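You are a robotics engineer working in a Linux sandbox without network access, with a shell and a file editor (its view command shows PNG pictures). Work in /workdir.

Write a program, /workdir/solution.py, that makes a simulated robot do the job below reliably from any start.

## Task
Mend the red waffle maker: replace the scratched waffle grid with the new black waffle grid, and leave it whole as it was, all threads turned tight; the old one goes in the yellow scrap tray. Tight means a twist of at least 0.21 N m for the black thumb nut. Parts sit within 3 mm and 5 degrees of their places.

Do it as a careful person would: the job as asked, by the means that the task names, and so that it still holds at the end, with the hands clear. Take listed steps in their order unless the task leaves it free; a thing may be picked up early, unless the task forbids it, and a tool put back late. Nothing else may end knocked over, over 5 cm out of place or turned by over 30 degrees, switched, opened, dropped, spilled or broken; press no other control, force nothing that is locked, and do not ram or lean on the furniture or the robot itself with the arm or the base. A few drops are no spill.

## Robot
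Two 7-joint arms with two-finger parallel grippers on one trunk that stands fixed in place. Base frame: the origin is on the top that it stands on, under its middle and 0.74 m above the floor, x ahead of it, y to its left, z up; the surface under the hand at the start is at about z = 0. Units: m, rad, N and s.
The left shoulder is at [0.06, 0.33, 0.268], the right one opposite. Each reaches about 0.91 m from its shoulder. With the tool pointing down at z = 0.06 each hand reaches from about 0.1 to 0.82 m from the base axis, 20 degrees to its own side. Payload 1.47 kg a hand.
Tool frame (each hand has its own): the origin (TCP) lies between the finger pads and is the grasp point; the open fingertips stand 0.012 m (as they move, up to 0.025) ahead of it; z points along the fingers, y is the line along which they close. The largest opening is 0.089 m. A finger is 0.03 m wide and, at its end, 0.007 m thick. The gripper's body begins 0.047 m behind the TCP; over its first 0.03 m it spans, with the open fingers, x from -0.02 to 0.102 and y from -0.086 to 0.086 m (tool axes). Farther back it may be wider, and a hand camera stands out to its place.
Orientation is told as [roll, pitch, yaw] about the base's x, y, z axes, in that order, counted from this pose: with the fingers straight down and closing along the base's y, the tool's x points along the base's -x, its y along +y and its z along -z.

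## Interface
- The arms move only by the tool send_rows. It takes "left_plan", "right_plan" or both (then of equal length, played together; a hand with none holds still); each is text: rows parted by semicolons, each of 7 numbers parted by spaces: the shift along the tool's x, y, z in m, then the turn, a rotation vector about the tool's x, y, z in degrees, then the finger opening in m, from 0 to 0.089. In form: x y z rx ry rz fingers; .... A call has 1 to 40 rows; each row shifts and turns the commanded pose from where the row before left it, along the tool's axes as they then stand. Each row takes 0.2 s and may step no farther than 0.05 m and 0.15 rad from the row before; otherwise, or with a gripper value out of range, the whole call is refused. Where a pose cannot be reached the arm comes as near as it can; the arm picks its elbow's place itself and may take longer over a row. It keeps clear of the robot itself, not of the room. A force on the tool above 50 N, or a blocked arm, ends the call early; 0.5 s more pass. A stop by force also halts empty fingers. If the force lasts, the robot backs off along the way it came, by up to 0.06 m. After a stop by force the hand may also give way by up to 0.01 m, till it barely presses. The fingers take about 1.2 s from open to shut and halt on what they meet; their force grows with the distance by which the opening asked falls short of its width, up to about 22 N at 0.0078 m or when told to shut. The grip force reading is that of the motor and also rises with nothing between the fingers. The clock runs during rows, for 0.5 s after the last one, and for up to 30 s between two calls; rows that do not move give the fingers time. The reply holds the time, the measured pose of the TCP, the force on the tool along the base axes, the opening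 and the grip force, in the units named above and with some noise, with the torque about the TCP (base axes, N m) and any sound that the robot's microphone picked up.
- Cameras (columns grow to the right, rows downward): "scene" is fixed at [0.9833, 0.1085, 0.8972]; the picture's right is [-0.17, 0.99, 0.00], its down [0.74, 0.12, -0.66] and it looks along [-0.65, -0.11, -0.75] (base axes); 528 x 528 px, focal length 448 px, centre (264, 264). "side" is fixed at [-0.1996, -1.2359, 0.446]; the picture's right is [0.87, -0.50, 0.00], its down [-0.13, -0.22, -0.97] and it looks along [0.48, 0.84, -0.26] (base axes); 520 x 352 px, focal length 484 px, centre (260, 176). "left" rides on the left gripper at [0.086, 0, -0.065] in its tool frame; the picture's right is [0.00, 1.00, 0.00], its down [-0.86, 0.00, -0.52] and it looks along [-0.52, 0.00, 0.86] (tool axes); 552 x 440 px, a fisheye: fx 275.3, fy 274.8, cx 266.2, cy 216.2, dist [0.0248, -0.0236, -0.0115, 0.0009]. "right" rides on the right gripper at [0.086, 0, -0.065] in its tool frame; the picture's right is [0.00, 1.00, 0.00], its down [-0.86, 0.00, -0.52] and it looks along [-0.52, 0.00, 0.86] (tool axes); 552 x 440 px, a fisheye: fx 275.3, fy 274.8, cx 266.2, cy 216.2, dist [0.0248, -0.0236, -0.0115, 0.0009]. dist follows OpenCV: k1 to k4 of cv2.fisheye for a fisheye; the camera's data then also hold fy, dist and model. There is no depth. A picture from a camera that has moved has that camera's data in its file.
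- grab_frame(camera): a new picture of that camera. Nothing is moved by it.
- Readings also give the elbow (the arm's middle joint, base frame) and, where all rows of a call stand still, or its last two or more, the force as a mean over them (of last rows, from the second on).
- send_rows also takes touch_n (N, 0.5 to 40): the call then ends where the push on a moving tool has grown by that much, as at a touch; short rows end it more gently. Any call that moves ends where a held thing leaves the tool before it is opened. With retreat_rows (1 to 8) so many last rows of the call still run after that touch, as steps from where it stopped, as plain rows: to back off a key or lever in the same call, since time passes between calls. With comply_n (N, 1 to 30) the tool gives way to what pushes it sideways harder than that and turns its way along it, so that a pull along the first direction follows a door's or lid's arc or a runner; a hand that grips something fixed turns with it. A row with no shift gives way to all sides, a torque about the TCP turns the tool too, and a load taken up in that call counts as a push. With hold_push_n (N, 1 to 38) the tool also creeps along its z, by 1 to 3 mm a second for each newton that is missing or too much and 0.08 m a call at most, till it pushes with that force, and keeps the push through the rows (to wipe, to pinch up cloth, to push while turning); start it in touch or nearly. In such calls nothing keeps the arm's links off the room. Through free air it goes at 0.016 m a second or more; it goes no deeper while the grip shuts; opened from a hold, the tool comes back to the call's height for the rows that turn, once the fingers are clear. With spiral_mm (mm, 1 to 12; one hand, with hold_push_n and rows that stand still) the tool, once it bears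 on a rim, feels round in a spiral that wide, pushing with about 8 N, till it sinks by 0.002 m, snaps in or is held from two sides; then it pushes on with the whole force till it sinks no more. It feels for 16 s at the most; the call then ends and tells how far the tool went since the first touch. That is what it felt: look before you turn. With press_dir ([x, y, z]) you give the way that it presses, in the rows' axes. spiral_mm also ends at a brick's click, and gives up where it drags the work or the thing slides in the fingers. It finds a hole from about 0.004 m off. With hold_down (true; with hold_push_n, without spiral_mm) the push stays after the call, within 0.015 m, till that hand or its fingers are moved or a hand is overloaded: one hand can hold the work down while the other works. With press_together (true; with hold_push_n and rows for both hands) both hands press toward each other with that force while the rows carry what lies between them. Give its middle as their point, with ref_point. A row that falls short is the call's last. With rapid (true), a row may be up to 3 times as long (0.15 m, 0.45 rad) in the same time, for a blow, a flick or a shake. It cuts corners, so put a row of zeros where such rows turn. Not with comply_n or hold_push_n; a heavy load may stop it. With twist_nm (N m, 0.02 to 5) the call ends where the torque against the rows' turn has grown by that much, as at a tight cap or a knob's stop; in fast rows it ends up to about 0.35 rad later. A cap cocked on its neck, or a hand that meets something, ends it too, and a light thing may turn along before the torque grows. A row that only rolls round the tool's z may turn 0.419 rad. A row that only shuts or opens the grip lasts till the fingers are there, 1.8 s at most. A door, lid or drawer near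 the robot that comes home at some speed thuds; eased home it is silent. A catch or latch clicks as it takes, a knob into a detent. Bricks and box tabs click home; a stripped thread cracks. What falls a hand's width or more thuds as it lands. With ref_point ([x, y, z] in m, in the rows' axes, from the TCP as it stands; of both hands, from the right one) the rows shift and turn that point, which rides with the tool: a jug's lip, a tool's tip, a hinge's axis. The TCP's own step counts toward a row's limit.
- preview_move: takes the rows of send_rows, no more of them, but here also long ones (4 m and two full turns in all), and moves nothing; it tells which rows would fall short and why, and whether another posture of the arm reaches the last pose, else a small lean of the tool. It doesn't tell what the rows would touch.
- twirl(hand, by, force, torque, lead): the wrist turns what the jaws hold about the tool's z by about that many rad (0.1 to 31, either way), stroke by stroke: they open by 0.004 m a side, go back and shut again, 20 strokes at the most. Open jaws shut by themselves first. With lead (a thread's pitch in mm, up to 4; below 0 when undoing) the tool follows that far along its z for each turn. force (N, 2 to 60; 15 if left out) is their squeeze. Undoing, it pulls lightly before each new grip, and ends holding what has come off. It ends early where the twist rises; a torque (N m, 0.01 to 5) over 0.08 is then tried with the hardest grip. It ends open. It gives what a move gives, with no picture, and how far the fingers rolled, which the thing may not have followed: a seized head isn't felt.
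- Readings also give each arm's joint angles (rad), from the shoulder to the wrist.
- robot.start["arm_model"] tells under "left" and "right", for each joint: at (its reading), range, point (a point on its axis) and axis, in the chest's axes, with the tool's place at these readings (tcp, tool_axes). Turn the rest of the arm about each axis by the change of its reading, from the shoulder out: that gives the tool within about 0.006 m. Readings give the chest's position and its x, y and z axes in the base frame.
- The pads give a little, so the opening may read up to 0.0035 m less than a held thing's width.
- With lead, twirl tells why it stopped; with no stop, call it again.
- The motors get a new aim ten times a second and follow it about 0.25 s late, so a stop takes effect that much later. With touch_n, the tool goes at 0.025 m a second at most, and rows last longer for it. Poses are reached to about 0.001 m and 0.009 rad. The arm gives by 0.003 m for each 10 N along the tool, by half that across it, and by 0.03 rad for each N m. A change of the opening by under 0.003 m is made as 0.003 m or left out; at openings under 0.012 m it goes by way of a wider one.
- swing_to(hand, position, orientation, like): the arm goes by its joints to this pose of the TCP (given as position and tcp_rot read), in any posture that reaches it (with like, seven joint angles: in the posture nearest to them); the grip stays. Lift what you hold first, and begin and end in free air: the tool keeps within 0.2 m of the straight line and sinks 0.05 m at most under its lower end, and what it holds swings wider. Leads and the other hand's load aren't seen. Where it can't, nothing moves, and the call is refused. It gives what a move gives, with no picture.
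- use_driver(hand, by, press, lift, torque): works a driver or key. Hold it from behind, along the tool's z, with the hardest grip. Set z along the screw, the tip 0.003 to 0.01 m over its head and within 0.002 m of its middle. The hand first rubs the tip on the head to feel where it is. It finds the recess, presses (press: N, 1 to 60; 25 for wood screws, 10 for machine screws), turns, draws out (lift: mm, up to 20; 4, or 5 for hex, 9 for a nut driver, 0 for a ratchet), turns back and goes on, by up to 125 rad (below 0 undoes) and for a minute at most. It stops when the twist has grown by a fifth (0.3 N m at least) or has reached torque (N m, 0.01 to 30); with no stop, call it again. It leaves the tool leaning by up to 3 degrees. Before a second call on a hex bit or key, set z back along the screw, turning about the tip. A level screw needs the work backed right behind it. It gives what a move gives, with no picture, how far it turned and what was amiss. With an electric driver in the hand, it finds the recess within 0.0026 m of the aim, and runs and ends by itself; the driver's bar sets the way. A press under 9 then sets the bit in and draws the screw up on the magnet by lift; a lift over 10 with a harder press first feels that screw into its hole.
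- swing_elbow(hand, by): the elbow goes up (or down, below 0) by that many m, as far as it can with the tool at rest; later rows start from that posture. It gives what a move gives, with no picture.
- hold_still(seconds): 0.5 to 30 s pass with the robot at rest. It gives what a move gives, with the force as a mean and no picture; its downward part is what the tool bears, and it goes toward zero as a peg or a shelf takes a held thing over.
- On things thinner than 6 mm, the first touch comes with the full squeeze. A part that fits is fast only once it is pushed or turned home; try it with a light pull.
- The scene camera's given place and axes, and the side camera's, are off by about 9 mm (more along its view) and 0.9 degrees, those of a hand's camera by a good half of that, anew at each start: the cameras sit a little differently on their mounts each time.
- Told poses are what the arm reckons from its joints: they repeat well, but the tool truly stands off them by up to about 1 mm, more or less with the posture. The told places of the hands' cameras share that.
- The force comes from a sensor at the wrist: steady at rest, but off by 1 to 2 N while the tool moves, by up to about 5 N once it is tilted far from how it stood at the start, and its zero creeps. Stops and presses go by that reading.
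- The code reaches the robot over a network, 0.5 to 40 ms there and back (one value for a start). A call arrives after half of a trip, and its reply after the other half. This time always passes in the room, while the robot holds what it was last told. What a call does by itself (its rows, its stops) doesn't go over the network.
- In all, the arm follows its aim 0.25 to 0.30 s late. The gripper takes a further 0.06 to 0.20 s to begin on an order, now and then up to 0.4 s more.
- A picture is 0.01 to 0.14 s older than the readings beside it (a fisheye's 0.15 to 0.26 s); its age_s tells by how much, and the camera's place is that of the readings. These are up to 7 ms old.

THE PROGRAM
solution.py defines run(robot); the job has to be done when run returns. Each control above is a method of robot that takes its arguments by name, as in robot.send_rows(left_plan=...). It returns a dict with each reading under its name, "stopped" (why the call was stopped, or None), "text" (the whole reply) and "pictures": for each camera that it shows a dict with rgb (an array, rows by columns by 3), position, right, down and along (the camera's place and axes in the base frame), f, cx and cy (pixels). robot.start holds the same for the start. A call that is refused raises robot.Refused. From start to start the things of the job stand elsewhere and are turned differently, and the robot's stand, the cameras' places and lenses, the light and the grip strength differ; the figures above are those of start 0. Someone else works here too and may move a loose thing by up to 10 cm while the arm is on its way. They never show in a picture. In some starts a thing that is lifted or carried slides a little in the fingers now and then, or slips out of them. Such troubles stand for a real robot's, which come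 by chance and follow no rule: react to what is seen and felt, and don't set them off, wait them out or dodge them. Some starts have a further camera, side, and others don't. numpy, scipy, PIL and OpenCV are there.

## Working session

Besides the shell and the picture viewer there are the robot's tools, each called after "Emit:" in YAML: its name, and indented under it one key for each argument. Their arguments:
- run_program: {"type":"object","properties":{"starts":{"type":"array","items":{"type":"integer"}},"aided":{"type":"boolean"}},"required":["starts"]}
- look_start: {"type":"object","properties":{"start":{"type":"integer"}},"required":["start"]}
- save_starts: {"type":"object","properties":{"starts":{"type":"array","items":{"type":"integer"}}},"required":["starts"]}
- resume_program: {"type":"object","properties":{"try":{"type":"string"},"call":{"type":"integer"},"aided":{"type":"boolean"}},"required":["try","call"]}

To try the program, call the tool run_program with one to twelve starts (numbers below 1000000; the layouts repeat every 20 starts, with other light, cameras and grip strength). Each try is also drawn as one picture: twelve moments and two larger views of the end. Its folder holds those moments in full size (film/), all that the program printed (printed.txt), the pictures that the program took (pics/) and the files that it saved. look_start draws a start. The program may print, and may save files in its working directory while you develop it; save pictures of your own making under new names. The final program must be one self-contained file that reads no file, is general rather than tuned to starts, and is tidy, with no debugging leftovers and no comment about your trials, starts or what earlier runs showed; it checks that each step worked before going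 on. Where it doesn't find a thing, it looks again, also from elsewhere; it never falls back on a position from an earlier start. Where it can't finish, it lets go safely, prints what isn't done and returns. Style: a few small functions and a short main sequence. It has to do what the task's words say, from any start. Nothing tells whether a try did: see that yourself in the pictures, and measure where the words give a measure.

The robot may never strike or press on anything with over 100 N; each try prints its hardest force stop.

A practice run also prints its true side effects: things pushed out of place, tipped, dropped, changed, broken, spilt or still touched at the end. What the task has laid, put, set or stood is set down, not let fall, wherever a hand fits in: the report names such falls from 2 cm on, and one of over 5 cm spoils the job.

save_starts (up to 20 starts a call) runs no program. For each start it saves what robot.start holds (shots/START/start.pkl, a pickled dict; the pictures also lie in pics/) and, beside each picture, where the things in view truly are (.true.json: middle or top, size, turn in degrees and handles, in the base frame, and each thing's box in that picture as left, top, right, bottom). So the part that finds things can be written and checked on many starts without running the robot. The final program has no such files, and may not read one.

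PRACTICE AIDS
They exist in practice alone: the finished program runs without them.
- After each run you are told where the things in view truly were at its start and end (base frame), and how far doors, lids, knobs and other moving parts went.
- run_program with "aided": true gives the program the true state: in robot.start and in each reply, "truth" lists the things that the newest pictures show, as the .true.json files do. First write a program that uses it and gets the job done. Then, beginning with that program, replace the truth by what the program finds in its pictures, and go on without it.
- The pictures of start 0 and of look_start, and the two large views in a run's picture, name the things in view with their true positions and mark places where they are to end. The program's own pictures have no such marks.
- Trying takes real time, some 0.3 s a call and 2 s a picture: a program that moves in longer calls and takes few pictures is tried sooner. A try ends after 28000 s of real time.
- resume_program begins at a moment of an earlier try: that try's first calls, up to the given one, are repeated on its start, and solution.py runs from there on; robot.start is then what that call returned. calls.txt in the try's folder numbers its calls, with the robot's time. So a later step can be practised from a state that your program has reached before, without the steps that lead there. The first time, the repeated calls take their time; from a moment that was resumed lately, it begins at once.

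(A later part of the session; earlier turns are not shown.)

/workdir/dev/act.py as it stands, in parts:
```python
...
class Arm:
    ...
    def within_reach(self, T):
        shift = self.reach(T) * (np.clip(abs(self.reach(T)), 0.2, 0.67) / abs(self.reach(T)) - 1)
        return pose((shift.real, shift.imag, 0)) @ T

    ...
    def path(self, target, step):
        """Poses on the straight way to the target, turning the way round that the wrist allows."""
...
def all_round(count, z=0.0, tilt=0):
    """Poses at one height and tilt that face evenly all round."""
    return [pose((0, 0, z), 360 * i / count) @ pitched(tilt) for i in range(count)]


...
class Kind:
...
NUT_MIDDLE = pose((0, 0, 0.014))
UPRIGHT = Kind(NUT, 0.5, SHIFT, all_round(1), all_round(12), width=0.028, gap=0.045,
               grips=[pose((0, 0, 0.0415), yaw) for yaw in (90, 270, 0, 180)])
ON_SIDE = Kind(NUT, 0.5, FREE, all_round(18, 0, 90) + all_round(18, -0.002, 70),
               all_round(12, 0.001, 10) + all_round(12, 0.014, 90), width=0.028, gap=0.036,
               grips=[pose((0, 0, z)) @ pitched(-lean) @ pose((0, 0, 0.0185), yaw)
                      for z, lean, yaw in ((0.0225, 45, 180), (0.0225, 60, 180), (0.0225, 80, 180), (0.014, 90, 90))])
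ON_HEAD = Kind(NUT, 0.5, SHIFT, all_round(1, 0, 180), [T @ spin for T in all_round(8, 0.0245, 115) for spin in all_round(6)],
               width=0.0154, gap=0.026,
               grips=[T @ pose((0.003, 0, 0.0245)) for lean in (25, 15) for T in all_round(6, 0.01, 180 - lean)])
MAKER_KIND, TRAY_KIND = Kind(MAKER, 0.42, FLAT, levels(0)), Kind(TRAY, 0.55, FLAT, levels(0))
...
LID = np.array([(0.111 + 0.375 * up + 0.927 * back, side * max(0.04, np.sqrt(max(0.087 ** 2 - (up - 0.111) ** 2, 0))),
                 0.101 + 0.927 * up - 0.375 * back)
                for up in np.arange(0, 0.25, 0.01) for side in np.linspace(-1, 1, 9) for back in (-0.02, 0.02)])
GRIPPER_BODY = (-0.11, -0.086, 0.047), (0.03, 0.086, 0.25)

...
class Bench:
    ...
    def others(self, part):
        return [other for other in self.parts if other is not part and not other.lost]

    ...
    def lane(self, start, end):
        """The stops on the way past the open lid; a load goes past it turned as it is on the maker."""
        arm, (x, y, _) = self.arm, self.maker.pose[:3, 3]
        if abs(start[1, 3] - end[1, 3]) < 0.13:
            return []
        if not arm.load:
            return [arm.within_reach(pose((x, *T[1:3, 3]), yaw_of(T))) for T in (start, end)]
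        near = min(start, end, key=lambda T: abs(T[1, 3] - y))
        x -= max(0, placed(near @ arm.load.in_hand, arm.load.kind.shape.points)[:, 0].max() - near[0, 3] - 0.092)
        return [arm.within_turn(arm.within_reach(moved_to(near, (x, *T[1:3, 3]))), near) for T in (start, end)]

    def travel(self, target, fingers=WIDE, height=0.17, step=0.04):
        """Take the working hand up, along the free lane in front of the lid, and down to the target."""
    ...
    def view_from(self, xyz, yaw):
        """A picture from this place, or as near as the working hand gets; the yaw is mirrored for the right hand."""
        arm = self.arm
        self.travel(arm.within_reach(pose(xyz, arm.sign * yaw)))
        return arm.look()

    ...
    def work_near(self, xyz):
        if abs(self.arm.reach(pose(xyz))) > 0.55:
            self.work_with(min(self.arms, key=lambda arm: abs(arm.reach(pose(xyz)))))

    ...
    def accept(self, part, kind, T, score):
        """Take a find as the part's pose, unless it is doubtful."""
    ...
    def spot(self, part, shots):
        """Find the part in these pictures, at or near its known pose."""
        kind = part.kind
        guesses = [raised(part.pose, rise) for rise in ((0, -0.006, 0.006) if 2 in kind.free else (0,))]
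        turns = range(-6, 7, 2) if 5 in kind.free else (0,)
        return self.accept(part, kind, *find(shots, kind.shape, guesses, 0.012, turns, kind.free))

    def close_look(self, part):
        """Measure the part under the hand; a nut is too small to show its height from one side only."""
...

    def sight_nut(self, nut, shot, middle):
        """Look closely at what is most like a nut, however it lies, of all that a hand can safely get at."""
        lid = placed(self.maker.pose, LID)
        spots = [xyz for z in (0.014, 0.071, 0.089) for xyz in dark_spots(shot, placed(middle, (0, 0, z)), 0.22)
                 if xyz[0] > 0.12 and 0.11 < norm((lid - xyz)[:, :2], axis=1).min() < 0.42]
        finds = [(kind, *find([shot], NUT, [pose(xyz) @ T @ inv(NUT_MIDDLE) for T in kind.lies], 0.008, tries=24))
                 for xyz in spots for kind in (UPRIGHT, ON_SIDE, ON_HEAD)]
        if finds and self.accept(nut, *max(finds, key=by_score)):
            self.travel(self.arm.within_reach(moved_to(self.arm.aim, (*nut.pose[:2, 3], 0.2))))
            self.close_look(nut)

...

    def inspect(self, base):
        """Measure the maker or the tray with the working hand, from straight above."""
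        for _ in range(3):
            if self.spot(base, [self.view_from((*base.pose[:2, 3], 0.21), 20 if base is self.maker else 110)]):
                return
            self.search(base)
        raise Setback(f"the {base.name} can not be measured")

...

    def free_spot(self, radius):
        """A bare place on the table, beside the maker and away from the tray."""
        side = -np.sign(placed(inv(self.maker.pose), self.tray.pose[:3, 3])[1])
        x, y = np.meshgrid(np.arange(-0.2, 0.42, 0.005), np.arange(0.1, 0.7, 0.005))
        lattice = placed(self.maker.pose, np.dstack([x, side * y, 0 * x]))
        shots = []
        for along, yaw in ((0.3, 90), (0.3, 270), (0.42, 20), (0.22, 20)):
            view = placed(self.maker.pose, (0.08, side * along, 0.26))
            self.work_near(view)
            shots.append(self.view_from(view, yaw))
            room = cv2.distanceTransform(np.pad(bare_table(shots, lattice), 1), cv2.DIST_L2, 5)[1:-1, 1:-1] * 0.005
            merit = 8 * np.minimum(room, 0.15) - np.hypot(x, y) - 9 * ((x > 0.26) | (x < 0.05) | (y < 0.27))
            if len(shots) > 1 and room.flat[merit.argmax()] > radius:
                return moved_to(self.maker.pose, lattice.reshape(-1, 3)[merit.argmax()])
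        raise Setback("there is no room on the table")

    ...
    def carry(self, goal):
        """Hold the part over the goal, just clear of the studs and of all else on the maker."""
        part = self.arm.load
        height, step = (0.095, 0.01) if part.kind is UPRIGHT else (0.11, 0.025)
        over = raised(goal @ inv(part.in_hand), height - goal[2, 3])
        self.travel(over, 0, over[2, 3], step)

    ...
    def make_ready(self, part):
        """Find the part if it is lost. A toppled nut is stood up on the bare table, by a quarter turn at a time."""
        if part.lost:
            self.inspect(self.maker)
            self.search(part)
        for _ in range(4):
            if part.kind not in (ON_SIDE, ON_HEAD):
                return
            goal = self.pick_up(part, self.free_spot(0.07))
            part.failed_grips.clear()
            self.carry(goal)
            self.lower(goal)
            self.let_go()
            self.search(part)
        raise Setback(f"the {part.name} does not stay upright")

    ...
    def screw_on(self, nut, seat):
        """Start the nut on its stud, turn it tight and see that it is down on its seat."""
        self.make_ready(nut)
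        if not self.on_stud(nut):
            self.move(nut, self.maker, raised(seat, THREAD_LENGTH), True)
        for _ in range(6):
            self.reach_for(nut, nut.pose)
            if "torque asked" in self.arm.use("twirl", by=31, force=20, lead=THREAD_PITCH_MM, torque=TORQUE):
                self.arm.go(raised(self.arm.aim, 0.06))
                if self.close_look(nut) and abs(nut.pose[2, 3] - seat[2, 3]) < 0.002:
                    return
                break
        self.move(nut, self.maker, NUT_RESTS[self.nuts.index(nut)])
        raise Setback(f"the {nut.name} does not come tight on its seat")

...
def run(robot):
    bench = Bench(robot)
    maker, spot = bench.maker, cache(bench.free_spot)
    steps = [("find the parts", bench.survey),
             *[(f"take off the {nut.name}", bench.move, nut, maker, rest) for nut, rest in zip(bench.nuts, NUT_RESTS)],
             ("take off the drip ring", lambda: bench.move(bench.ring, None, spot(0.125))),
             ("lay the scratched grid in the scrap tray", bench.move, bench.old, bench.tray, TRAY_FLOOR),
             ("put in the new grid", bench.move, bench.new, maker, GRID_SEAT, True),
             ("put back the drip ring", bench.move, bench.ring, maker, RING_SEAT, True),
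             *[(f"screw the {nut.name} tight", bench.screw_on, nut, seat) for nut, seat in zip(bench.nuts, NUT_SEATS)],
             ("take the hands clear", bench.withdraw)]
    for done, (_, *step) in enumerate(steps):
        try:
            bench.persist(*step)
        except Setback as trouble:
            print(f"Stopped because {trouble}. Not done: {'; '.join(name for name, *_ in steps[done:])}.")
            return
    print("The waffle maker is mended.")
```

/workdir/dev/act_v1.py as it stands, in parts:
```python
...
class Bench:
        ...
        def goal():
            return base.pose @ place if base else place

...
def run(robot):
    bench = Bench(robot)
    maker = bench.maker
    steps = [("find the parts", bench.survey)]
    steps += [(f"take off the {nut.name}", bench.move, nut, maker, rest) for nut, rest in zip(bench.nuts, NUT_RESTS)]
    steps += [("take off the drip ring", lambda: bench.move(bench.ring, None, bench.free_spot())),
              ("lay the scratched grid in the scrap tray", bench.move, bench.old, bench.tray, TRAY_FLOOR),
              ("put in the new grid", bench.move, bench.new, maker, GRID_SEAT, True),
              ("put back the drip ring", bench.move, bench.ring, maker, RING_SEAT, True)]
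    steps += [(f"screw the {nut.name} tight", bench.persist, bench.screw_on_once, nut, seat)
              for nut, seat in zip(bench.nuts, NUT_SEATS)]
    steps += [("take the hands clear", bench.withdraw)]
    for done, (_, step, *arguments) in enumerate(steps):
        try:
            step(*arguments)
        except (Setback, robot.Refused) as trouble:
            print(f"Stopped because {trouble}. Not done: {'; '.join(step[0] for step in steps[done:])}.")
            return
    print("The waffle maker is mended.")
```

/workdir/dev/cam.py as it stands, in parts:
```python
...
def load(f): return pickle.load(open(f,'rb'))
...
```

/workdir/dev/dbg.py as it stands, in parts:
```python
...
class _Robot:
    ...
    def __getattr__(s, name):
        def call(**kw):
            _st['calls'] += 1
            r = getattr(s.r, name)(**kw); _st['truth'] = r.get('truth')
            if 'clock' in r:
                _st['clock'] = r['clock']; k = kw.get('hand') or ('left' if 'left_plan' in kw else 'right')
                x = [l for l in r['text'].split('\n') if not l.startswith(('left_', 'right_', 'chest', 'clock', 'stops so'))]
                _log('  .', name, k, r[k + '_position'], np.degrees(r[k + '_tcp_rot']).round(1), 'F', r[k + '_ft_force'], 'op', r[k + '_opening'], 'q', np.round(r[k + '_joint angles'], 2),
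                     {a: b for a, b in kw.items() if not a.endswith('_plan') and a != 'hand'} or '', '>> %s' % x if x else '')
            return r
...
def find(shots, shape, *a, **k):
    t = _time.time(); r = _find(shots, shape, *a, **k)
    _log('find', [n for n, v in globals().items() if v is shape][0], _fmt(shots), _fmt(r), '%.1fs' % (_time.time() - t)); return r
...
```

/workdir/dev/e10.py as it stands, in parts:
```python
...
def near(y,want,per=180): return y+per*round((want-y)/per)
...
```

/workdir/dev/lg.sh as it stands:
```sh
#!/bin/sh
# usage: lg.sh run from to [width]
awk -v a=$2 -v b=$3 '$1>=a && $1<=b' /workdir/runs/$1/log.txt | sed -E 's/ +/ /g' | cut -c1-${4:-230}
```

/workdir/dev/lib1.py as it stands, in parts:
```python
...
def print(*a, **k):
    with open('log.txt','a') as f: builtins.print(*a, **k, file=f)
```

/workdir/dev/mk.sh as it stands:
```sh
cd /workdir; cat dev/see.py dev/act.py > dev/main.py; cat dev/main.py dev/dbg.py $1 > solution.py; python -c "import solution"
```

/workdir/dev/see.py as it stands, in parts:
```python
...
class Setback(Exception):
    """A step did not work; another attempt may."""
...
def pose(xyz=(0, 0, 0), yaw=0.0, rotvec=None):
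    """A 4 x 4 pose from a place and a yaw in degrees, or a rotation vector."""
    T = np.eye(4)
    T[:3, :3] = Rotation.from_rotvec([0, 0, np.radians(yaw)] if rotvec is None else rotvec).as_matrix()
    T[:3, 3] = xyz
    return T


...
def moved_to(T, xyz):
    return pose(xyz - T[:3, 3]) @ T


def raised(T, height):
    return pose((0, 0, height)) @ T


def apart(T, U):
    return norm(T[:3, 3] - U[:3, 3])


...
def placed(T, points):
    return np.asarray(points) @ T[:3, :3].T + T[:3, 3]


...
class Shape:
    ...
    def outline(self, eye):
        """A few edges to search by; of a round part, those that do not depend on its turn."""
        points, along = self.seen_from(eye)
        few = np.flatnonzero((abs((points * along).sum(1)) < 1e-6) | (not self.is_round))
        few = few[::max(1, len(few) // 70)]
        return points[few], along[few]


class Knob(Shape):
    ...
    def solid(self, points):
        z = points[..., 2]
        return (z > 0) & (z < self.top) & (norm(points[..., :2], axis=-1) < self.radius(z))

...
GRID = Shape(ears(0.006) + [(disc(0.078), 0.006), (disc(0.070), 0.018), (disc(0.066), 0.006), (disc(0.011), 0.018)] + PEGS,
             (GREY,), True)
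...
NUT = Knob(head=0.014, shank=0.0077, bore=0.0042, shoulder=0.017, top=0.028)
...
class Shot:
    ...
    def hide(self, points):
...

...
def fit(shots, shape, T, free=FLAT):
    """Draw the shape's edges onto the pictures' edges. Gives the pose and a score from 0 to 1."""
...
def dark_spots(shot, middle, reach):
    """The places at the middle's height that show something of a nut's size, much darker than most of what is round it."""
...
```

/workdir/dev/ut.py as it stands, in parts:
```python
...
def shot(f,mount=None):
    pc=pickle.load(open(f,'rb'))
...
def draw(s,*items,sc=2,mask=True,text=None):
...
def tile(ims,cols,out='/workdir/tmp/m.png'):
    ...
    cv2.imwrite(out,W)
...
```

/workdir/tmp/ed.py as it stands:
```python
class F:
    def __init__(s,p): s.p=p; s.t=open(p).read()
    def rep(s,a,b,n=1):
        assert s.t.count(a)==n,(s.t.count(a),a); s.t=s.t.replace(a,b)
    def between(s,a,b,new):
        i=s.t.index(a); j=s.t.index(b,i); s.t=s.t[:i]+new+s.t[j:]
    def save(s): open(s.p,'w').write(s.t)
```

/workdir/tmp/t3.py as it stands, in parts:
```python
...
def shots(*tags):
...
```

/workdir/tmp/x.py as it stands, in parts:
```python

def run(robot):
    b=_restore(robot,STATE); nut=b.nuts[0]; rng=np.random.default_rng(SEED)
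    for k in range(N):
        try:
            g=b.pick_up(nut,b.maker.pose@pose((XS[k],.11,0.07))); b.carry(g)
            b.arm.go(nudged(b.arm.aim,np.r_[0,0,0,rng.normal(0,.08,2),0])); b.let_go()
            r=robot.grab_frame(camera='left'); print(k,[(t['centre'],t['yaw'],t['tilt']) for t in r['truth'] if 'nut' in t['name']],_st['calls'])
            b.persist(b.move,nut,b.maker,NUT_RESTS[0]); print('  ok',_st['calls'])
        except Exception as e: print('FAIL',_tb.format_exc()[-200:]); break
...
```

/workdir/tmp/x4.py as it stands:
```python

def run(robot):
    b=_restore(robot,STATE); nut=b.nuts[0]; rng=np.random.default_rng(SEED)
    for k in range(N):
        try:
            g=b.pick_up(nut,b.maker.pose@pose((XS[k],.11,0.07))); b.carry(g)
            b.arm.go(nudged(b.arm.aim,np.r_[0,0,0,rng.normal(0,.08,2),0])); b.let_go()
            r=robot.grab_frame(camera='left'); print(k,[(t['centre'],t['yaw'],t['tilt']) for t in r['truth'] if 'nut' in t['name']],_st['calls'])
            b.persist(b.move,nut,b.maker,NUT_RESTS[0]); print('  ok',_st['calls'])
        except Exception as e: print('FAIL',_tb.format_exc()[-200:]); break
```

```bash
cd /workdir && grep -E "SETBACK|find NUT \(p... p|choose_grip ->|lower ->|free_spot ->|leant|above 50|overload" runs/023_start5/log.txt | sed -E 's/ +/ /g' | cut -c1-200 | sed -n 4,42p
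```

```text
 42 394.5 free_spot -> <0.5496 0.1707 0.0000 y0.1 t0.0>
 42 394.5 choose_grip -> (left 3 <0.0000 0.0000 0.0245 y0.0 t115.0>)
 52 411.3 find NUT (p010 p011) (<0.2677 -0.0304 0.0862 y0.0 t180.0> 0.7419) 0.1s
 67 437.9 lower -> 0.0072
 80 458.7 find NUT (p014 p015) (<0.5496 0.1704 0.0289 y90.0 t180.0> 0.7624) 0.1s
 87 469.2 free_spot -> <0.5294 0.3107 0.0000 y0.1 t0.0>
 87 469.2 choose_grip -> (left 1 <0.0000 0.0000 0.0245 y165.0 t115.0>)
 95 481.9 find NUT (p018 p019) (<0.5499 0.1706 0.0296 y90.0 t180.0> 0.7973) 0.1s
 105 504.4 lower -> 0.0010
 119 528.8 find NUT (p022 p023) (<0.5256 0.3022 0.0149 y45.5 t90.9> 0.6365) 0.1s
 126 539.2 free_spot -> <0.5946 0.1708 0.0000 y0.1 t0.0>
 126 539.2 choose_grip -> (left 1 <0.0000 0.0000 0.0010 y0.0 t10.0>)
 136 554.4 find NUT (p026 p027) (<0.5259 0.3026 0.0153 y44.4 t89.9> 0.7580) 0.1s
 144 567.9 SETBACK stopped in row 7 (left hand): the held thing left the tool; the commanded pose is now the measured one
 165 600.8 find NUT (p031 p032) (<0.5709 0.3082 0.0292 y-0.0 t180.0> 0.7790) 0.1s
 172 611.3 free_spot -> <0.5344 0.1708 0.0000 y0.1 t0.0>
 172 611.3 choose_grip -> (left 1 <0.0000 0.0000 0.0245 y165.0 t115.0>)
 183 627.8 find NUT (p035 p036) (<0.5711 0.3085 0.0298 y-0.0 t180.0> 0.7985) 0.1s
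 195 652.7 lower -> 0.0300
 213 682.2 find NUT (p040 p041) (<0.3178 -0.0380 -0.0036 y-63.6 t62.8> 0.1883) 0.1s
 225 701.7 find NUT (p043 p044) (<0.7585 0.2566 0.0909 y86.6 t79.1> 0.0741) 0.1s
 261 754.6 SETBACK stopped in row 8 (right hand): the force on the tool passed its limit at 53 N (the readings are from after the stop); the commanded pose is now the measured one
 275 775.3 free_spot -> <0.5494 0.1708 0.0000 y0.1 t0.0>
 275 775.3 choose_grip -> (right 3 <0.0000 0.0000 0.0140 y-150.0 t90.0>)
 284 792.2 SETBACK stopped in row 2 (right hand): the force on the tool passed its limit at 53 N (the readings are from after the stop); the commanded pose is now the measured one
 297 812.8 free_spot -> <0.5494 0.1708 0.0000 y0.1 t0.0>
 297 812.8 choose_grip -> (right 0 <0.0000 0.0000 0.0010 y30.0 t10.0>)
 309 841.0 SETBACK stopped in row 10 (right hand): the held thing left the tool; the commanded pose is now the measured one
 310 842.3 SETBACK stopped in row 2 (right hand): the held thing left the tool; the commanded pose is now the measured one
 324 867.7 free_spot -> <0.5494 0.1708 0.0000 y0.1 t0.0>
 324 867.7 choose_grip -> (right 1 <0.0000 0.0000 0.0010 y30.0 t10.0>)
 337 898.3 SETBACK stopped in row 7 (right hand): the held thing left the tool; the commanded pose is now the measured one
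 353 926.7 free_spot -> <0.5494 0.1708 0.0000 y0.1 t0.0>
 353 926.7 choose_grip -> (right 3 <0.0000 0.0000 0.0140 y-150.0 t90.0>)
 362 944.9 SETBACK the right hand does not get there
 363 945.7 SETBACK stopped in row 1 (right hand): the force on the tool passed its limit at 68 N (the readings are from after the stop); the commanded pose is now the measured one
 366 948.1 SETBACK the right hand does not get there
 369 950.6 SETBACK the right hand does not get there
```

View /workdir/runs/023_start5/film.png

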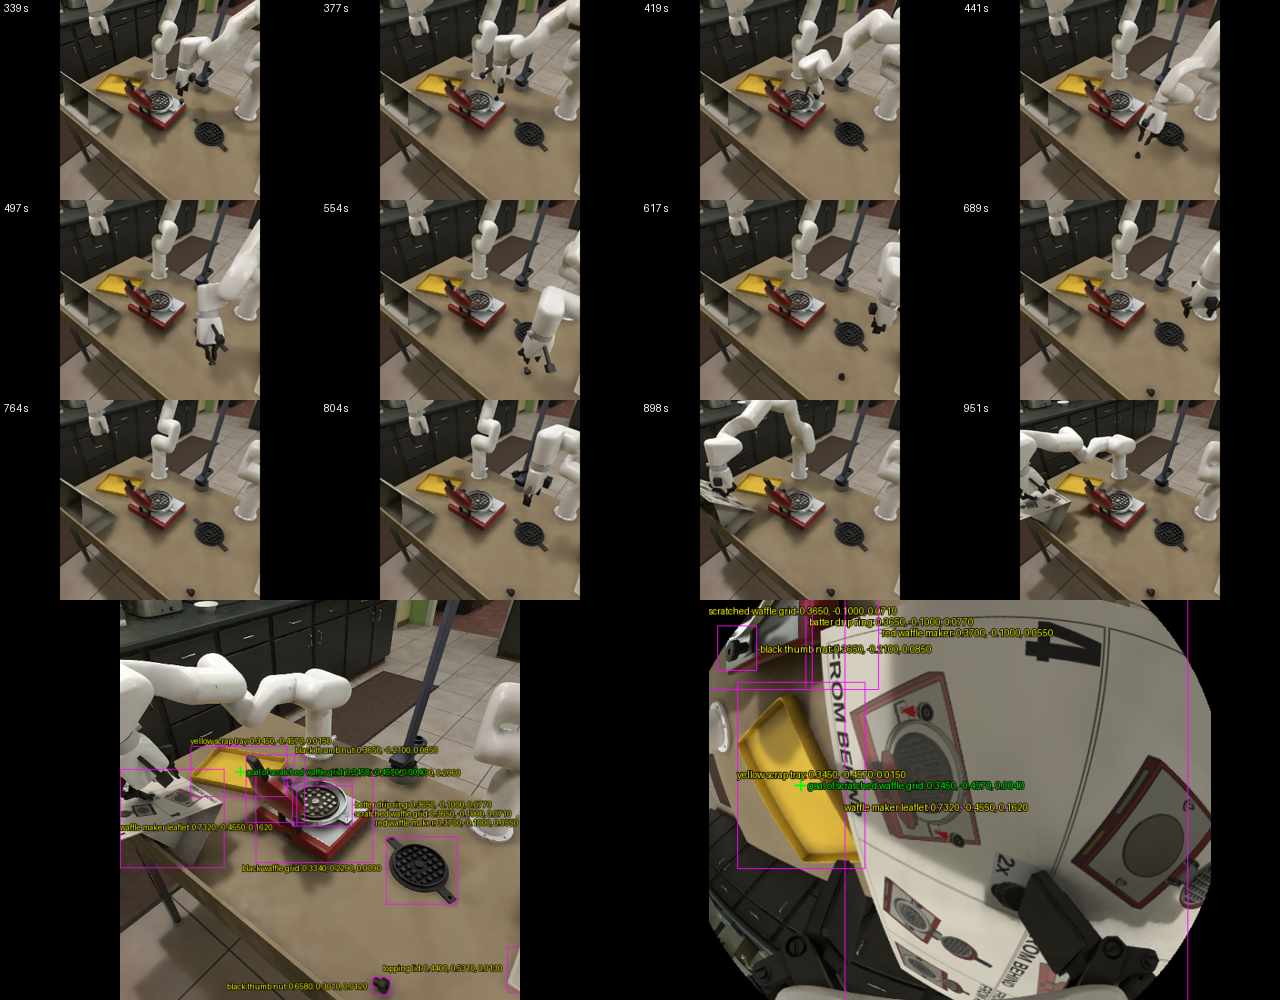

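```bash
cd /workdir && for r in "66 67" "138 144" "193 195"; do dev/lg.sh 023_start5 $r 420 | grep -E "send|swing|find|TRUE black th" | sed -E "s/'head pan[^']*'//; s/; the commanded pose.*//"; echo; done
```

```text
 66 431.7 . send_rows left [0.5409, 0.1707, 0.1235] [ 0. 39.9 -179.8] F [-1.2, -1.1, -0.9] op 0.0148 q [-0.02 0.11 0.28 2.38 -1.72 0.19 1.91] >> ["left joints allow a turn about the tool's z of: [4.887, -1.047]"]
 67 437.9 . send_rows left [0.5417, 0.1702, 0.0446] [ 0.1 39.8 -179.8] F [-1.5, -1.3, -0.2] op 0.0148 q [-0.04 0.34 0.33 2.31 -2.16 0.32 2.33] {'touch_n': 3} >> ["left joints allow a turn about the tool's z of: [6.283, -1.745]", "stopped in row 28 (left hand): the force on the tool changed by as much as was asked

 138 559.3 . send_rows left [0.5462, 0.3278, 0.0319] [ -0.1 -29.8 -129.5] F [1.5, -1.0, 0.2] op 0.036 q [-0.02 0.63 -0.15 1.76 0.45 1.21 0.46] {'touch_n': 3} >> ["left joints allow a turn about the tool's z of: [4.363, -2.793]"]
 139 561.1 . send_rows left [0.546, 0.3277, 0.0319] [ -0.1 -29.8 -129.5] F [1.1, -1.3, 0.8] op 0.0272 q [-0.02 0.63 -0.15 1.76 0.45 1.21 0.47] >> ["left joints allow a turn about the tool's z of: [4.363, -2.793]"]
 140 562.6 . send_rows left [0.5462, 0.3277, 0.0432] [ -0.1 -29.8 -129.5] F [1.3, -1.3, -0.1] op 0.0272 q [-0.02 0.61 -0.15 1.76 0.45 1.23 0.48] >> ["left joints allow a turn about the tool's z of: [4.363, -2.793]"]
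 141 563.4 . send_rows left [0.5463, 0.3277, 0.0441] [ -0.1 -29.8 -129.5] F [1.4, -1.4, -0.1] op 0.0272 q [-0.02 0.6 -0.15 1.76 0.45 1.23 0.48] >> ["left joints allow a turn about the tool's z of: [4.363, -2.793]"]
 142 563.4 TRUE black thumb nut [0.535, 0.314, 0.026] -39.0 90
 142 563.4 find NUT (p028) (<0.5248 0.3009 0.0238 y68.1 t84.7> 0.7297) 0.2s
 143 565.5 . send_rows left [0.5457, 0.3274, 0.1452] [ -0.1 -29.8 -129.5] F [1.4, -1.1, -0.1] op 0.0272 q [-0.02 0.44 -0.17 1.7 0.4 1.43 0.56] >> ["left joints allow a turn about the tool's z of: [3.84, -2.618]"]
 144 567.9 . send_rows left [0.4998, 0.3263, 0.1451] [ 15.2 -3.3 -147.8] F [0.6, -1.0, -0.2] op 0.0 q [-0.64 -0.03 0.55 2.35 0.4 0.78 0.2 ] >> ["left joints allow a turn about the tool's z of: [3.142, -2.793]", 'heard: thud', 'stopped in row 7 (left hand): the held thing left the tool

 193 647.6 . send_rows left [0.5273, 0.1639, 0.1213] [ -0.3 40.2 -134.9] F [-1.9, -0.2, -2.4] op 0.0156 q [ 0.1 0.23 0.5 2.22 -1.1 0.93 2.16] >> ["left joints allow a turn about the tool's z of: [5.236, -0.873]"]
 194 648.5 . send_rows left [0.527, 0.1638, 0.1213] [ -0.3 40.2 -134.9] F [-1.9, -0.4, -2.5] op 0.0156 q [ 0.1 0.23 0.5 2.22 -1.1 0.93 2.16] >> ["left joints allow a turn about the tool's z of: [5.236, -0.873]"]
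 195 652.7 . send_rows left [0.5268, 0.163, 0.0667] [ -0.3 40.1 -134.9] F [-1.9, -0.4, -2.4] op 0.0 q [ 0.13 0.37 0.46 2.2 -1.24 0.91 2.31] {'touch_n': 3} >> ["left joints allow a turn about the tool's z of: [5.411, -0.698]", 'stopped in row 19 (left hand): the held thing left the tool
```

```bash
cd /workdir && python - <<'E'
import sys; sys.path.insert(0,'tmp')
from ed import F
f=F('dev/see.py')
f.rep("return (z > 0) & (z < self.top) & (norm(points[..., :2], axis=-1) < self.radius(z))",
      "return (z > -0.0004) & (z < self.top + 0.0004) & (norm(points[..., :2], axis=-1) < self.radius(z + 0.0004))")
f.save()
f=F('dev/act.py')
f.between('    def sight_nut(','    def inspect(','''    def sight_nut(self, nut, shots, middle):
        """Look closely at what two pictures show as a nut, however it lies, if the hand can safely get there."""
        lid, finds = placed(self.maker.pose, LID), []
        for xyz in np.vstack([dark_spots(shots[-1], placed(middle, (0, 0, z)), 0.25) for z in (0.014, 0.071, 0.089)]):
            if xyz[0] > 0.12 and 0.11 < norm((lid - xyz)[:, :2], axis=1).min() < 0.45:
                for kind in (UPRIGHT, ON_SIDE, ON_HEAD):
                    T, score = find(shots[-1:], NUT, [pose(xyz) @ lie @ inv(NUT_MIDDLE) for lie in kind.lies], 0.01, tries=24)
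                    finds += [(kind, T, min(score, fit([other], NUT, T)[1])) for other in shots[:-1]]
        if finds and self.accept(nut, *max(finds, key=by_score)):
            nut.lost = True
            self.travel(self.arm.within_reach(moved_to(self.arm.aim, (*nut.pose[:2, 3], 0.2))))
            self.close_look(nut)

    def search(self, part):
        """Look for a part from above: round the place where it was last, then from farther and farther along."""
        last, kind, part.lost, shots = part.pose, part.kind, True, []
        for shift, yaw in SEARCH_VIEWS:
            view = (self.maker.pose if shift else last)[0, 3], np.clip(last[1, 3] + shift, -0.65, 0.65), 0.24
            self.work_near(view)
            shots.append(self.view_from(view, yaw))
            for other in self.others(part):
                if kind.shape in (GRID, NUT) and other.kind.shape in (GRID, NUT):
                    shots[-1].hide(placed(other.pose, other.kind.shape.outline(np.ones(3))[0] * 1.1))
            middle = pose((last[0, 3], view[1], 0))
            if part in self.nuts:
                self.sight_nut(part, shots, middle)
            else:
                guesses = [middle @ lie for lie in kind.lies]
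                self.accept(part, kind, *find(shots[-1:], kind.shape, guesses, 0.22, range(-90, 90, 3), kind.free, 8))
            if not part.lost:
                return
            part.pose = last
        raise Setback(f"the {part.name} is not to be seen")

''')
f.rep('''GRIPPER_BODY =''','''SEARCH_VIEWS = (0, 60), (0, 170), (0, 280), (0.15, 40), (0.15, 250), (-0.15, 40), (-0.15, 250), (0.3, 120), (-0.3, 120), (0.6, 60), (-0.6, 60)
GRIPPER_BODY =''')
f.rep("ON_SIDE = Kind(NUT, 0.5,","ON_SIDE = Kind(NUT, 0.44,")
f.rep("all_round(8, 0.0245, 115)","all_round(8, 0.022, 108)")
f.rep("for lean in (25, 15) for T in all_round(6, 0.01, 180 - lean)]","for T in all_round(6, 0.01, 155)]")
f.rep("    def free_spot(","    @cache\n    def free_spot(")
f.rep("maker, spot = bench.maker, cache(bench.free_spot)","maker = bench.maker")
f.rep("None, spot(0.125)))","None, bench.free_spot(0.125)))")
f.rep("        for _ in range(4):\n            if part.kind not in","        for _ in range(6):\n            if part.kind not in")
f.rep('''        over = raised(goal @ inv(part.in_hand), height - goal[2, 3])
''','''        if part.kind in (ON_SIDE, ON_HEAD) and apart(part.pose, goal) < 0.06:
            height = goal[2, 3] + 0.035
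        over = raised(goal @ inv(part.in_hand), height - goal[2, 3])
''')
f.save()
f=F('dev/dbg.py')
f.rep("'stops so'))]","'stops so', 'head pan')) and 'joints allow a turn' not in l]")
f.save()
E
sh dev/mk.sh tmp/x.py
```

```text
(no output)
```

Emit:
resume_program:
  try: "017_start5"
  call: 116
  aided: true

```text
start 5: the program ran to its end; ended at 1336 s after 599 calls; force stops 0; side effects: none; picture: runs/024_start5/film.png
truly, at the start (base frame, m): black waffle grid middle [0.334, 0.229, 0.009], turned -111.0 degrees; batter drip ring middle [0.365, -0.1, 0.077], turned -90.0 degrees; black thumb nut middle [0.365, 0.01, 0.085], turned -90.0 degrees; black thumb nut middle [0.365, -0.21, 0.085], turned -90.0 degrees; scratched waffle grid middle [0.365, -0.1, 0.071], turned -90.0 degrees; scrap top [0.345, -0.457, 0.004], turned -69.0 degrees; red waffle maker lid middle [0.52, -0.1, 0.206], turned to 112.0 degrees (shut 0.0, open 112.0); waffle maker leaflet middle [0.615, -0.444, 0.133], turned -91.0 degrees; red waffle maker middle [0.37, -0.1, 0.055], turned -90.0 degrees; yellow scrap tray middle [0.345, -0.457, 0.015], turned -69.0 degrees
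truly, at the end (base frame, m): black waffle grid middle [0.334, 0.229, 0.009], turned -111.0 degrees; batter drip ring middle [0.367, -0.099, 0.077], turned -91.0 degrees; black thumb nut middle [0.347, 0.011, 0.071], turned -170.0 degrees; black thumb nut middle [0.365, -0.209, 0.085], turned -91.0 degrees; scratched waffle grid middle [0.367, -0.099, 0.071], turned -91.0 degrees; scrap top [0.345, -0.457, 0.004], turned -69.0 degrees; chocolate chip pan middle [0.295, 0.623, 0.03], turned -90.0 degrees; strawberry pan middle [0.295, 0.531, 0.03], turned -90.0 degrees; blueberry pan middle [0.295, 0.715, 0.03], turned -90.0 degrees; topping lid middle [0.44, 0.623, 0.013], turned -90.0 degrees; topping lid middle [0.44, 0.531, 0.013], turned -90.0 degrees; yellow scrap tray middle [0.345, -0.457, 0.015], turned -69.0 degrees; topping lid middle [0.44, 0.715, 0.013], turned -90.0 degrees; waffle maker leaflet middle [0.615, -0.444, 0.133], turned -91.0 degrees; topping cooler leaflet middle [0.634, 0.84, 0.133], turned -90.0 degrees
truly, parts that move: red waffle maker lid turns from 0 (shut) to 112 (open) degrees: 112 at the start, 112 to 112 on the way, 112 at the end
0 [([0.266, -0.035, 0.071], 132.0, 180), ([0.365, -0.21, 0.085], -90.0, 0)] 20
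  ok 198
1 [([0.486, 0.181, 0.014], -19.0, 90), ([0.365, -0.209, 0.085], -91.0, 0)] 218
  ok 428
2 [([0.347, 0.011, 0.071], -170.0, 0), ([0.365, -0.209, 0.085], -91.0, 0)] 448
FAIL    ~^^^^^^^^^^^^^^^
  File "solution.py", line 782, in reach_for
    raise Setback(f"the fingers do not get round the {part.name}")
<run_path>.Setback: the fingers do not get round the left thumb nut
```

```bash
cd /workdir && grep -E "SETBACK|find NUT \(p... p|choose_grip ->|lower ->|leant|find MAKER" runs/024_start5/log.txt | sed -E 's/ +/ /g' | cut -c1-120 | sed -n 2,62p
```

```text
 9 349.6 find NUT (p001 p002) (<0.2794 0.0106 0.0583 y0.0 t0.0> 0.8189) 0.2s
 23 368.7 find MAKER (p004) (<0.3648 -0.0994 0.0000 y0.1 t0.0> 0.6044) 0.1s
 36 388.6 find NUT (p007 p008) (<0.2659 -0.0349 0.0862 y-179.8 t180.0> 0.7504) 0.1s
 45 402.6 choose_grip -> (left 3 <0.0000 0.0000 0.0220 y0.0 t108.0>)
 55 418.6 find NUT (p011 p012) (<0.2661 -0.0348 0.0859 y-179.8 t180.0> 0.7620) 0.2s
 70 445.9 lower -> 0.0093
 86 475.0 find NUT (p016 p017) (<0.5509 0.1702 0.0296 y179.9 t180.0> 0.7684) 0.1s
 86 475.0 choose_grip -> (left 1 <0.0000 0.0000 0.0220 y120.0 t108.0>)
 95 491.1 find NUT (p018 p019) (<0.5509 0.1702 0.0293 y179.9 t180.0> 0.7846) 0.2s
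 105 511.1 lower -> -0.0013
 123 543.6 find NUT (p023 p024) (<0.5468 0.1690 0.0143 y0.0 t89.5> 0.7159) 0.2s
 123 543.6 choose_grip -> (left 1 <0.0000 0.0000 0.0010 y0.0 t10.0>)
 132 556.8 find NUT (p025 p026) (<0.5470 0.1690 0.0151 y8.0 t89.9> 0.6961) 0.2s
 142 574.9 lower -> 0.0005
 160 606.9 find NUT (p030 p031) (<0.5510 0.1708 0.0009 y-0.1 t0.0> 0.8633) 0.1s
 160 606.9 choose_grip -> (left 0 <0.0000 0.0000 0.0000 y-30.0 t0.0>)
 166 616.8 find MAKER (p032) (<0.3673 -0.0981 0.0000 y-0.9 t0.0> 0.6431) 0.1s
 166 616.8 choose_grip -> (left 0 <0.0000 0.0000 0.0000 y-30.0 t0.0>)
 176 631.6 find NUT (p033 p034) (<0.5510 0.1707 0.0014 y-0.1 t0.0> 0.8602) 0.1s
 190 659.3 lower -> 0.0015
 198 670.1 find NUT (p037 p038) (<0.2843 0.0145 0.0582 y-0.9 t0.0> 0.8273) 0.2s
 198 670.1 choose_grip -> (left 0 <0.0000 0.0000 0.0000 y0.0 t0.0>)
 207 681.6 find NUT (p039 p040) (<0.2843 0.0143 0.0580 y-0.9 t0.0> 0.8356) 0.1s
 221 701.6 find MAKER (p042) (<0.3671 -0.0981 0.0000 y-1.0 t0.0> 0.6426) 0.1s
 236 724.1 find NUT (p045 p046) (<0.4807 0.1682 0.0140 y64.6 t89.1> 0.6902) 0.2s
 236 724.1 choose_grip -> (left 1 <0.0000 0.0000 0.0010 y30.0 t10.0>)
 245 739.0 find NUT (p047 p048) (<0.4810 0.1680 0.0153 y68.8 t90.0> 0.7413) 0.2s
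 255 763.6 lower -> 0.0007
 271 794.0 find NUT (p052 p053) (<0.5521 0.1724 0.0011 y-0.1 t0.0> 0.8665) 0.1s
 271 794.0 choose_grip -> (left 0 <0.0000 0.0000 0.0000 y-30.0 t0.0>)
 276 803.0 find MAKER (p054) (<0.3672 -0.0982 0.0000 y-1.5 t0.0> 0.6405) 0.1s
 276 803.0 choose_grip -> (left 0 <0.0000 0.0000 0.0000 y-30.0 t0.0>)
 286 818.1 find NUT (p055 p056) (<0.5521 0.1723 0.0015 y-0.1 t0.0> 0.8693) 0.1s
 295 834.4 SETBACK stopped in row 17 (left hand): the held thing left the tool; the commanded pose is now the measured o
 306 851.4 find MAKER (p058) (<0.3673 -0.0981 0.0000 y-0.9 t0.0> 0.6435) 0.2s
 355 943.2 SETBACK the left thumb nut is not to be seen
 362 955.0 find MAKER (p070) (<0.3676 -0.0986 0.0000 y-1.0 t0.0> 0.7404) 0.1s
 391 1003.9 find NUT (p075 p076) (<0.4082 0.1716 0.0010 y0.0 t0.0> 0.8361) 0.1s
 391 1003.9 choose_grip -> (left 0 <0.0000 0.0000 0.0000 y-30.0 t0.0>)
 396 1009.5 find MAKER (p077) (<0.3672 -0.0984 0.0000 y-0.9 t0.0> 0.6644) 0.1s
 396 1009.5 choose_grip -> (left 0 <0.0000 0.0000 0.0000 y-30.0 t0.0>)
 406 1024.0 find NUT (p078 p079) (<0.4084 0.1714 0.0017 y0.0 t0.0> 0.8291) 0.1s
 420 1048.9 lower -> 0.0020
 428 1059.9 find NUT (p082 p083) (<0.2841 0.0126 0.0582 y-0.9 t0.0> 0.8190) 0.1s
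 428 1059.9 choose_grip -> (left 0 <0.0000 0.0000 0.0000 y0.0 t0.0>)
 437 1071.4 find NUT (p084 p085) (<0.2840 0.0125 0.0582 y-0.9 t0.0> 0.8233) 0.1s
 451 1091.1 find MAKER (p087) (<0.3672 -0.0979 0.0000 y-0.9 t0.0> 0.6498) 0.1s
 464 1109.7 find NUT (p090 p091) (<0.3466 0.0109 0.0579 y-0.1 t0.0> 0.8392) 0.1s
 464 1109.7 choose_grip -> (left 0 <0.0000 0.0000 0.0000 y0.0 t0.0>)
 468 1116.6 find MAKER (p092) (<0.3673 -0.0981 0.0000 y-1.0 t0.0> 0.6448) 0.1s
 468 1116.6 choose_grip -> (left 0 <0.0000 0.0000 0.0000 y0.0 t0.0>)
 476 1128.1 find NUT (p093 p094) (<0.3465 0.0107 0.0582 y-0.1 t0.0> 0.8391) 0.1s
 478 1132.0 SETBACK the fingers do not get round the left thumb nut
 482 1139.4 choose_grip -> (right 1 <0.0000 0.0000 0.0000 y0.0 t0.0>)
 487 1145.5 find MAKER (p095) (<0.3676 -0.0986 0.0000 y-1.0 t0.0> 0.6995) 0.1s
 487 1145.5 choose_grip -> (right 1 <0.0000 0.0000 0.0000 y0.0 t0.0>)
 495 1157.0 find NUT (p096 p097) (<0.3469 0.0109 0.0589 y-0.1 t0.0> 0.7394) 0.1s
 497 1161.0 SETBACK the fingers do not get round the left thumb nut
 501 1168.6 choose_grip -> (right 0 <0.0000 0.0000 0.0000 y60.0 t0.0>)
 505 1173.9 find MAKER (p098) (<0.3674 -0.0985 0.0000 y-1.0 t0.0> 0.6969) 0.1s
 505 1173.9 choose_grip -> (right 0 <0.0000 0.0000 0.0000 y60.0 t0.0>)
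```

```bash
cd /workdir && dev/lg.sh 024_start5 56 72 300 | grep -E "send|swing" | sed -E "s/; the commanded pose.*//; s/>> ..left hand out.*//"; python - <<'E'
import pickle,glob
for f in sorted(glob.glob('runs/024_start5/p0[0-3]*.pkl'))[:33]:
    t=[t for t in pickle.load(open(f,'rb'))['truth'] if t['name']=='red waffle maker']
    if t: print(f.split('/')[-1][:4],t[0]['centre'][:2],end='; ')
E
```

```text
 56 420.4 . send_rows left [0.289, -0.0346, 0.1309] [ 0. -24.9 179.9] F [0.0, -0.2, -0.6] op 0.026 q [0.36 0.24 0.51 2.08 0.24 1.15 0.75] 
 57 423.3 . send_rows left [0.2738, -0.0346, 0.0998] [ 0. -24.9 179.8] F [0.1, -0.1, -0.6] op 0.026 q [0.38 0.26 0.52 2.14 0.24 1.05 0.76] {'touch_n': 3} 
 58 425.3 . send_rows left [0.2738, -0.0346, 0.0998] [ 0. -24.9 179.8] F [0.1, -0.3, -0.5] op 0.016 q [0.38 0.26 0.52 2.14 0.24 1.05 0.76] 
 59 426.7 . send_rows left [0.2735, -0.0347, 0.1122] [ 0. -24.9 179.8] F [0.0, -0.1, -0.9] op 0.016 q [0.38 0.24 0.52 2.13 0.25 1.09 0.76] 
 60 427.4 . send_rows left [0.2736, -0.0348, 0.1121] [ 0. -24.9 179.8] F [0.0, -0.1, -1.0] op 0.016 q [0.38 0.24 0.52 2.13 0.25 1.09 0.76] 
 62 428.7 . send_rows left [0.2731, -0.0343, 0.1213] [ 0. -24.9 179.8] F [0.0, -0.2, -0.9] op 0.016 q [0.38 0.22 0.52 2.13 0.25 1.11 0.76] 
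 63 430.3 . send_rows left [0.3585, -0.0343, 0.1187] [ -0.2 -25. 179.8] F [-10.5, 1.9, -2.0] op 0.0148 q [0.35 0.41 0.45 1.87 0.14 1.22 0.72] 
 64 431.2 . send_rows left [0.3605, -0.0348, 0.1191] [ -0.3 -25.1 179.8] F [-17.9, 3.5, -3.5] op 0.0148 q [0.35 0.42 0.45 1.86 0.14 1.22 0.72] 
 65 432.2 . send_rows left [0.3685, -0.0323, 0.1207] [ 0.1 -26.2 -179.2] F [-10.8, 4.3, -7.1] op 0.0148 q [0.34 0.43 0.44 1.83 0.15 1.24 0.72] 
 66 434.8 . send_rows left [0.3744, 0.1684, 0.127] [ 0.2 -23.7 179. ] F [0.1, -0.4, -0.8] op 0.0148 q [0.09 0.06 0.3 2.26 0.14 1.22 0.3 ] 
 67 435.7 . send_rows left [0.3649, 0.1707, 0.1207] [ 0.1 -24.8 179.8] F [0.3, -0.3, -0.9] op 0.0148 q [0.08 0.06 0.3 2.28 0.15 1.21 0.3 ] 
 68 438.6 . send_rows left [0.5389, 0.1706, 0.1219] [ 0. 47.1 180. ] F [-1.1, -1.4, -0.9] op 0.0148 q [-0.1 0.11 0.41 2.4 -2.12 0.3 2.32] 
 69 439.6 . send_rows left [0.5387, 0.1708, 0.1218] [ -0.1 47.1 180. ] F [-1.1, -1.3, -1.0] op 0.0148 q [-0.1 0.1 0.4 2.4 -2.11 0.3 2.32] 
 70 445.9 . send_rows left [0.5397, 0.1701, 0.0429] [ 0. 47. 180.] F [-1.8, -1.3, 0.2] op 0.0148 q [-0.09 0.35 0.44 2.37 -2.37 0.49 2.55] {'touch_n': 3} >> ["stopped in row 29 (left hand): the force on the tool changed by as much as was asked
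 71 447.7 . send_rows left [0.5405, 0.1708, 0.0428] [ 0. 47. 180.] F [-0.9, -1.4, -0.6] op 0.026 q [-0.09 0.35 0.44 2.37 -2.37 0.49 2.55] 
 72 449.2 . send_rows left [0.496, 0.1706, 0.0834] [ 0. 47. 180.] F [-1.0, -1.4, -0.9] op 0.026 q [-0.09 0.11 0.47 2.52 -2.27 0.4 2.54] 
p001 [0.37, -0.1]; p002 [0.37, -0.1]; p003 [0.37, -0.1]; p004 [0.37, -0.1]; p005 [0.37, -0.1]; p006 [0.37, -0.1]; p007 [0.37, -0.1]; p008 [0.37, -0.1]; p009 [0.37, -0.1]; p010 [0.37, -0.1]; p011 [0.37, -0.1]; p012 [0.37, -0.1]; p013 [0.37, -0.1]; p014 [0.372, -0.099]; p015 [0.372, -0.099]; p016 [0.372, -0.099]; p017 [0.372, -0.099]; p018 [0.372, -0.099]; p019 [0.372, -0.099]; p020 [0.372, -0.099]; p021 [0.372, -0.099]; p022 [0.372, -0.099]; p023 [0.372, -0.099]; p024 [0.372, -0.099]; p025 [0.372, -0.099]; p026 [0.372, -0.099]; p027 [0.372, -0.099]; p028 [0.372, -0.099]; p029 [0.372, -0.099]; p030 [0.372, -0.099]; p031 [0.372, -0.099]; p032 [0.372, -0.099]; p033 [0.372, -0.099]; 
```

```bash
cd /workdir && python - <<'E'
import sys; sys.path.insert(0,'tmp')
from ed import F
f=F('dev/act.py')
f.rep('''        x -= max(0, placed(near @ arm.load.in_hand, arm.load.kind.shape.points)[:, 0].max() - near[0, 3] - 0.092)
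''','''        overhang = placed(near @ arm.load.in_hand, arm.load.kind.shape.points)[:, 0].max() - near[0, 3]
        x -= max(0, overhang - 0.092, 0.2 * near[0, 2])
''')
f.rep('''        if part.kind in (ON_SIDE, ON_HEAD) and apart(part.pose, goal) < 0.06:
            height = goal[2, 3] + 0.035
''','''        if part.kind in (ON_SIDE, ON_HEAD):
            height = 0.13 if apart(part.pose, goal) > 0.05 else 0.055
''')
f.rep("for yaw in (90, 270, 0, 180)])","for yaw in (90, 270, 0, 180, 45, 225, 135, 315)])")
f.save()
E
sed 's/b.nuts\[0\]/b.nuts[1]/; s/,.11,/,-.11,/; s/NUT_RESTS\[0\]/NUT_RESTS[1]/; s/camera=.left./camera=b.arm.side/' tmp/x4.py > tmp/x.py; ls runs/020_start9/state*;  echo "STATE='/workdir/runs/017_start5/state_175.pkl'; SEED=2; N=5; XS=[-.06,-.04,-.08,-.05,-.003]" >> tmp/x.py; sh dev/mk.sh tmp/x.py
```

```text
runs/020_start9/state_0.pkl
runs/020_start9/state_123.pkl
runs/020_start9/state_181.pkl
runs/020_start9/state_219.pkl
runs/020_start9/state_254.pkl
runs/020_start9/state_287.pkl
runs/020_start9/state_315.pkl
runs/020_start9/state_391.pkl
runs/020_start9/state_562.pkl
runs/020_start9/state_67.pkl
```

Emit:
resume_program:
  try: "017_start5"
  call: 175
  aided: true

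```text
start 5: the program ran to its end; ended at 994 s after 251 calls; force stops 0; side effects: none; picture: runs/025_start5/film.png
truly, at the start (base frame, m): black waffle grid middle [0.334, 0.229, 0.009], turned -111.0 degrees; batter drip ring middle [0.365, -0.1, 0.077], turned -90.0 degrees; black thumb nut middle [0.365, 0.01, 0.085], turned -90.0 degrees; black thumb nut middle [0.365, -0.21, 0.085], turned -90.0 degrees; scratched waffle grid middle [0.365, -0.1, 0.071], turned -90.0 degrees; scrap top [0.345, -0.457, 0.004], turned -69.0 degrees; red waffle maker lid middle [0.52, -0.1, 0.206], turned to 112.0 degrees (shut 0.0, open 112.0); waffle maker leaflet middle [0.615, -0.444, 0.133], turned -91.0 degrees; red waffle maker middle [0.37, -0.1, 0.055], turned -90.0 degrees; yellow scrap tray middle [0.345, -0.457, 0.015], turned -69.0 degrees
truly, at the end (base frame, m): black waffle grid middle [0.334, 0.229, 0.009], turned -111.0 degrees; batter drip ring middle [0.365, -0.1, 0.077], turned -90.0 degrees; black thumb nut middle [0.28, 0.01, 0.071], turned 133.0 degrees; black thumb nut middle [0.274, -0.315, 0.014], turned 149.0 degrees; scratched waffle grid middle [0.365, -0.1, 0.071], turned -90.0 degrees; scrap top [0.346, -0.458, 0.004], turned -69.0 degrees; strawberry pan middle [0.295, 0.531, 0.03], turned -90.0 degrees; blueberry pan middle [0.295, 0.715, 0.03], turned -90.0 degrees; topping lid middle [0.44, 0.623, 0.013], turned -90.0 degrees; topping lid middle [0.44, 0.531, 0.013], turned -90.0 degrees; yellow scrap tray middle [0.346, -0.458, 0.015], turned -69.0 degrees; topping lid middle [0.44, 0.715, 0.013], turned -90.0 degrees; waffle maker leaflet middle [0.615, -0.444, 0.133], turned -91.0 degrees; topping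 cooler leaflet middle [0.634, 0.84, 0.133], turned -90.0 degrees
truly, parts that move: red waffle maker lid turns from 0 (shut) to 112 (open) degrees: 112 at the start, 112 to 112 on the way, 112 at the end
0 [([0.28, 0.01, 0.071], 133.0, 0), ([0.307, -0.211, 0.071], -99.0, 0)] 20
  ok 68
1 [([0.28, 0.01, 0.071], 133.0, 0), ([0.274, -0.315, 0.014], 149.0, 0)] 88
FAIL   ~^^^^^^^^^^^^^^^
  File "solution.py", line 783, in reach_for
    raise Setback(f"the fingers do not get round the {part.name}")
<run_path>.Setback: the fingers do not get round the right thumb nut
```

```bash
cd /workdir && dev/lg.sh 025_start5 88 260 130 | grep -E "find NUT \(p... p|touch_n|leant" ; dev/lg.sh 025_start5 88 260 230 | grep -B1 SETBACK | grep send | cut -c1-100; cat > tmp/v.py <<'E'
import sys; sys.path.insert(0,'dev')
from ut import *
fs=sorted(glob.glob('runs/025_start5/p*closelook*'))[-2:]
tile([draw(shot(f),sc=1) for f in fs],2)
E
python tmp/v.py
```

```text
 104 744.3 find NUT (p022 p023) (<0.2736 -0.3143 0.0009 y0.0 t0.0> 0.7393) 0.1s
 119 767.4 find NUT (p025 p026) (<0.2735 -0.3145 0.0012 y0.0 t0.0> 0.8272) 0.1s
 141 806.4 find NUT (p028 p029) (<0.2737 -0.3145 0.0013 y0.0 t0.0> 0.7747) 0.1s
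 161 844.6 find NUT (p031 p032) (<0.2740 -0.3145 0.0017 y0.0 t0.0> 0.7539) 0.1s
 182 876.4 find NUT (p034 p035) (<0.2737 -0.3143 0.0013 y0.0 t0.0> 0.7450) 0.1s
 202 908.1 find NUT (p037 p038) (<0.2734 -0.3146 0.0010 y0.0 t0.0> 0.8142) 0.1s
 223 944.1 find NUT (p040 p041) (<0.2737 -0.3144 0.0014 y0.0 t0.0> 0.7758) 0.1s
 243 982.0 find NUT (p043 p044) (<0.2737 -0.3143 0.0015 y0.0 t0.0> 0.7723) 0.1s
 121 771.3 . send_rows right [0.2733, -0.3148, 0.0538] [ -0.1 0.1 -90. ] F [0.1, -0.1, 1.0] op 0.045
 143 810.3 . send_rows right [0.2739, -0.3144, 0.0534] [-0.1 0.1 90.2] F [0.4, -1.2, 1.9] op 0.0456 
 163 848.6 . send_rows right [0.2747, -0.3146, 0.0537] [ -0.3 0.1 134.8] F [0.2, -0.3, 0.5] op 0.045
 184 880.3 . send_rows right [0.2732, -0.3149, 0.0535] [ 0.1 0. -45.1] F [0.0, -0.4, 0.9] op 0.0448 
 204 912.1 . send_rows right [0.2746, -0.3142, 0.0536] [ 0.2 -0.1 -89.9] F [0.6, -0.9, 1.2] op 0.044
 225 948.0 . send_rows right [0.2737, -0.3144, 0.0538] [-0.1 0. 90.1] F [0.3, -0.4, 0.5] op 0.0452 q
 245 986.0 . send_rows right [0.2742, -0.3146, 0.0534] [ 0.1 0.3 134.9] F [-0.3, -0.7, 0.8] op 0.044
```

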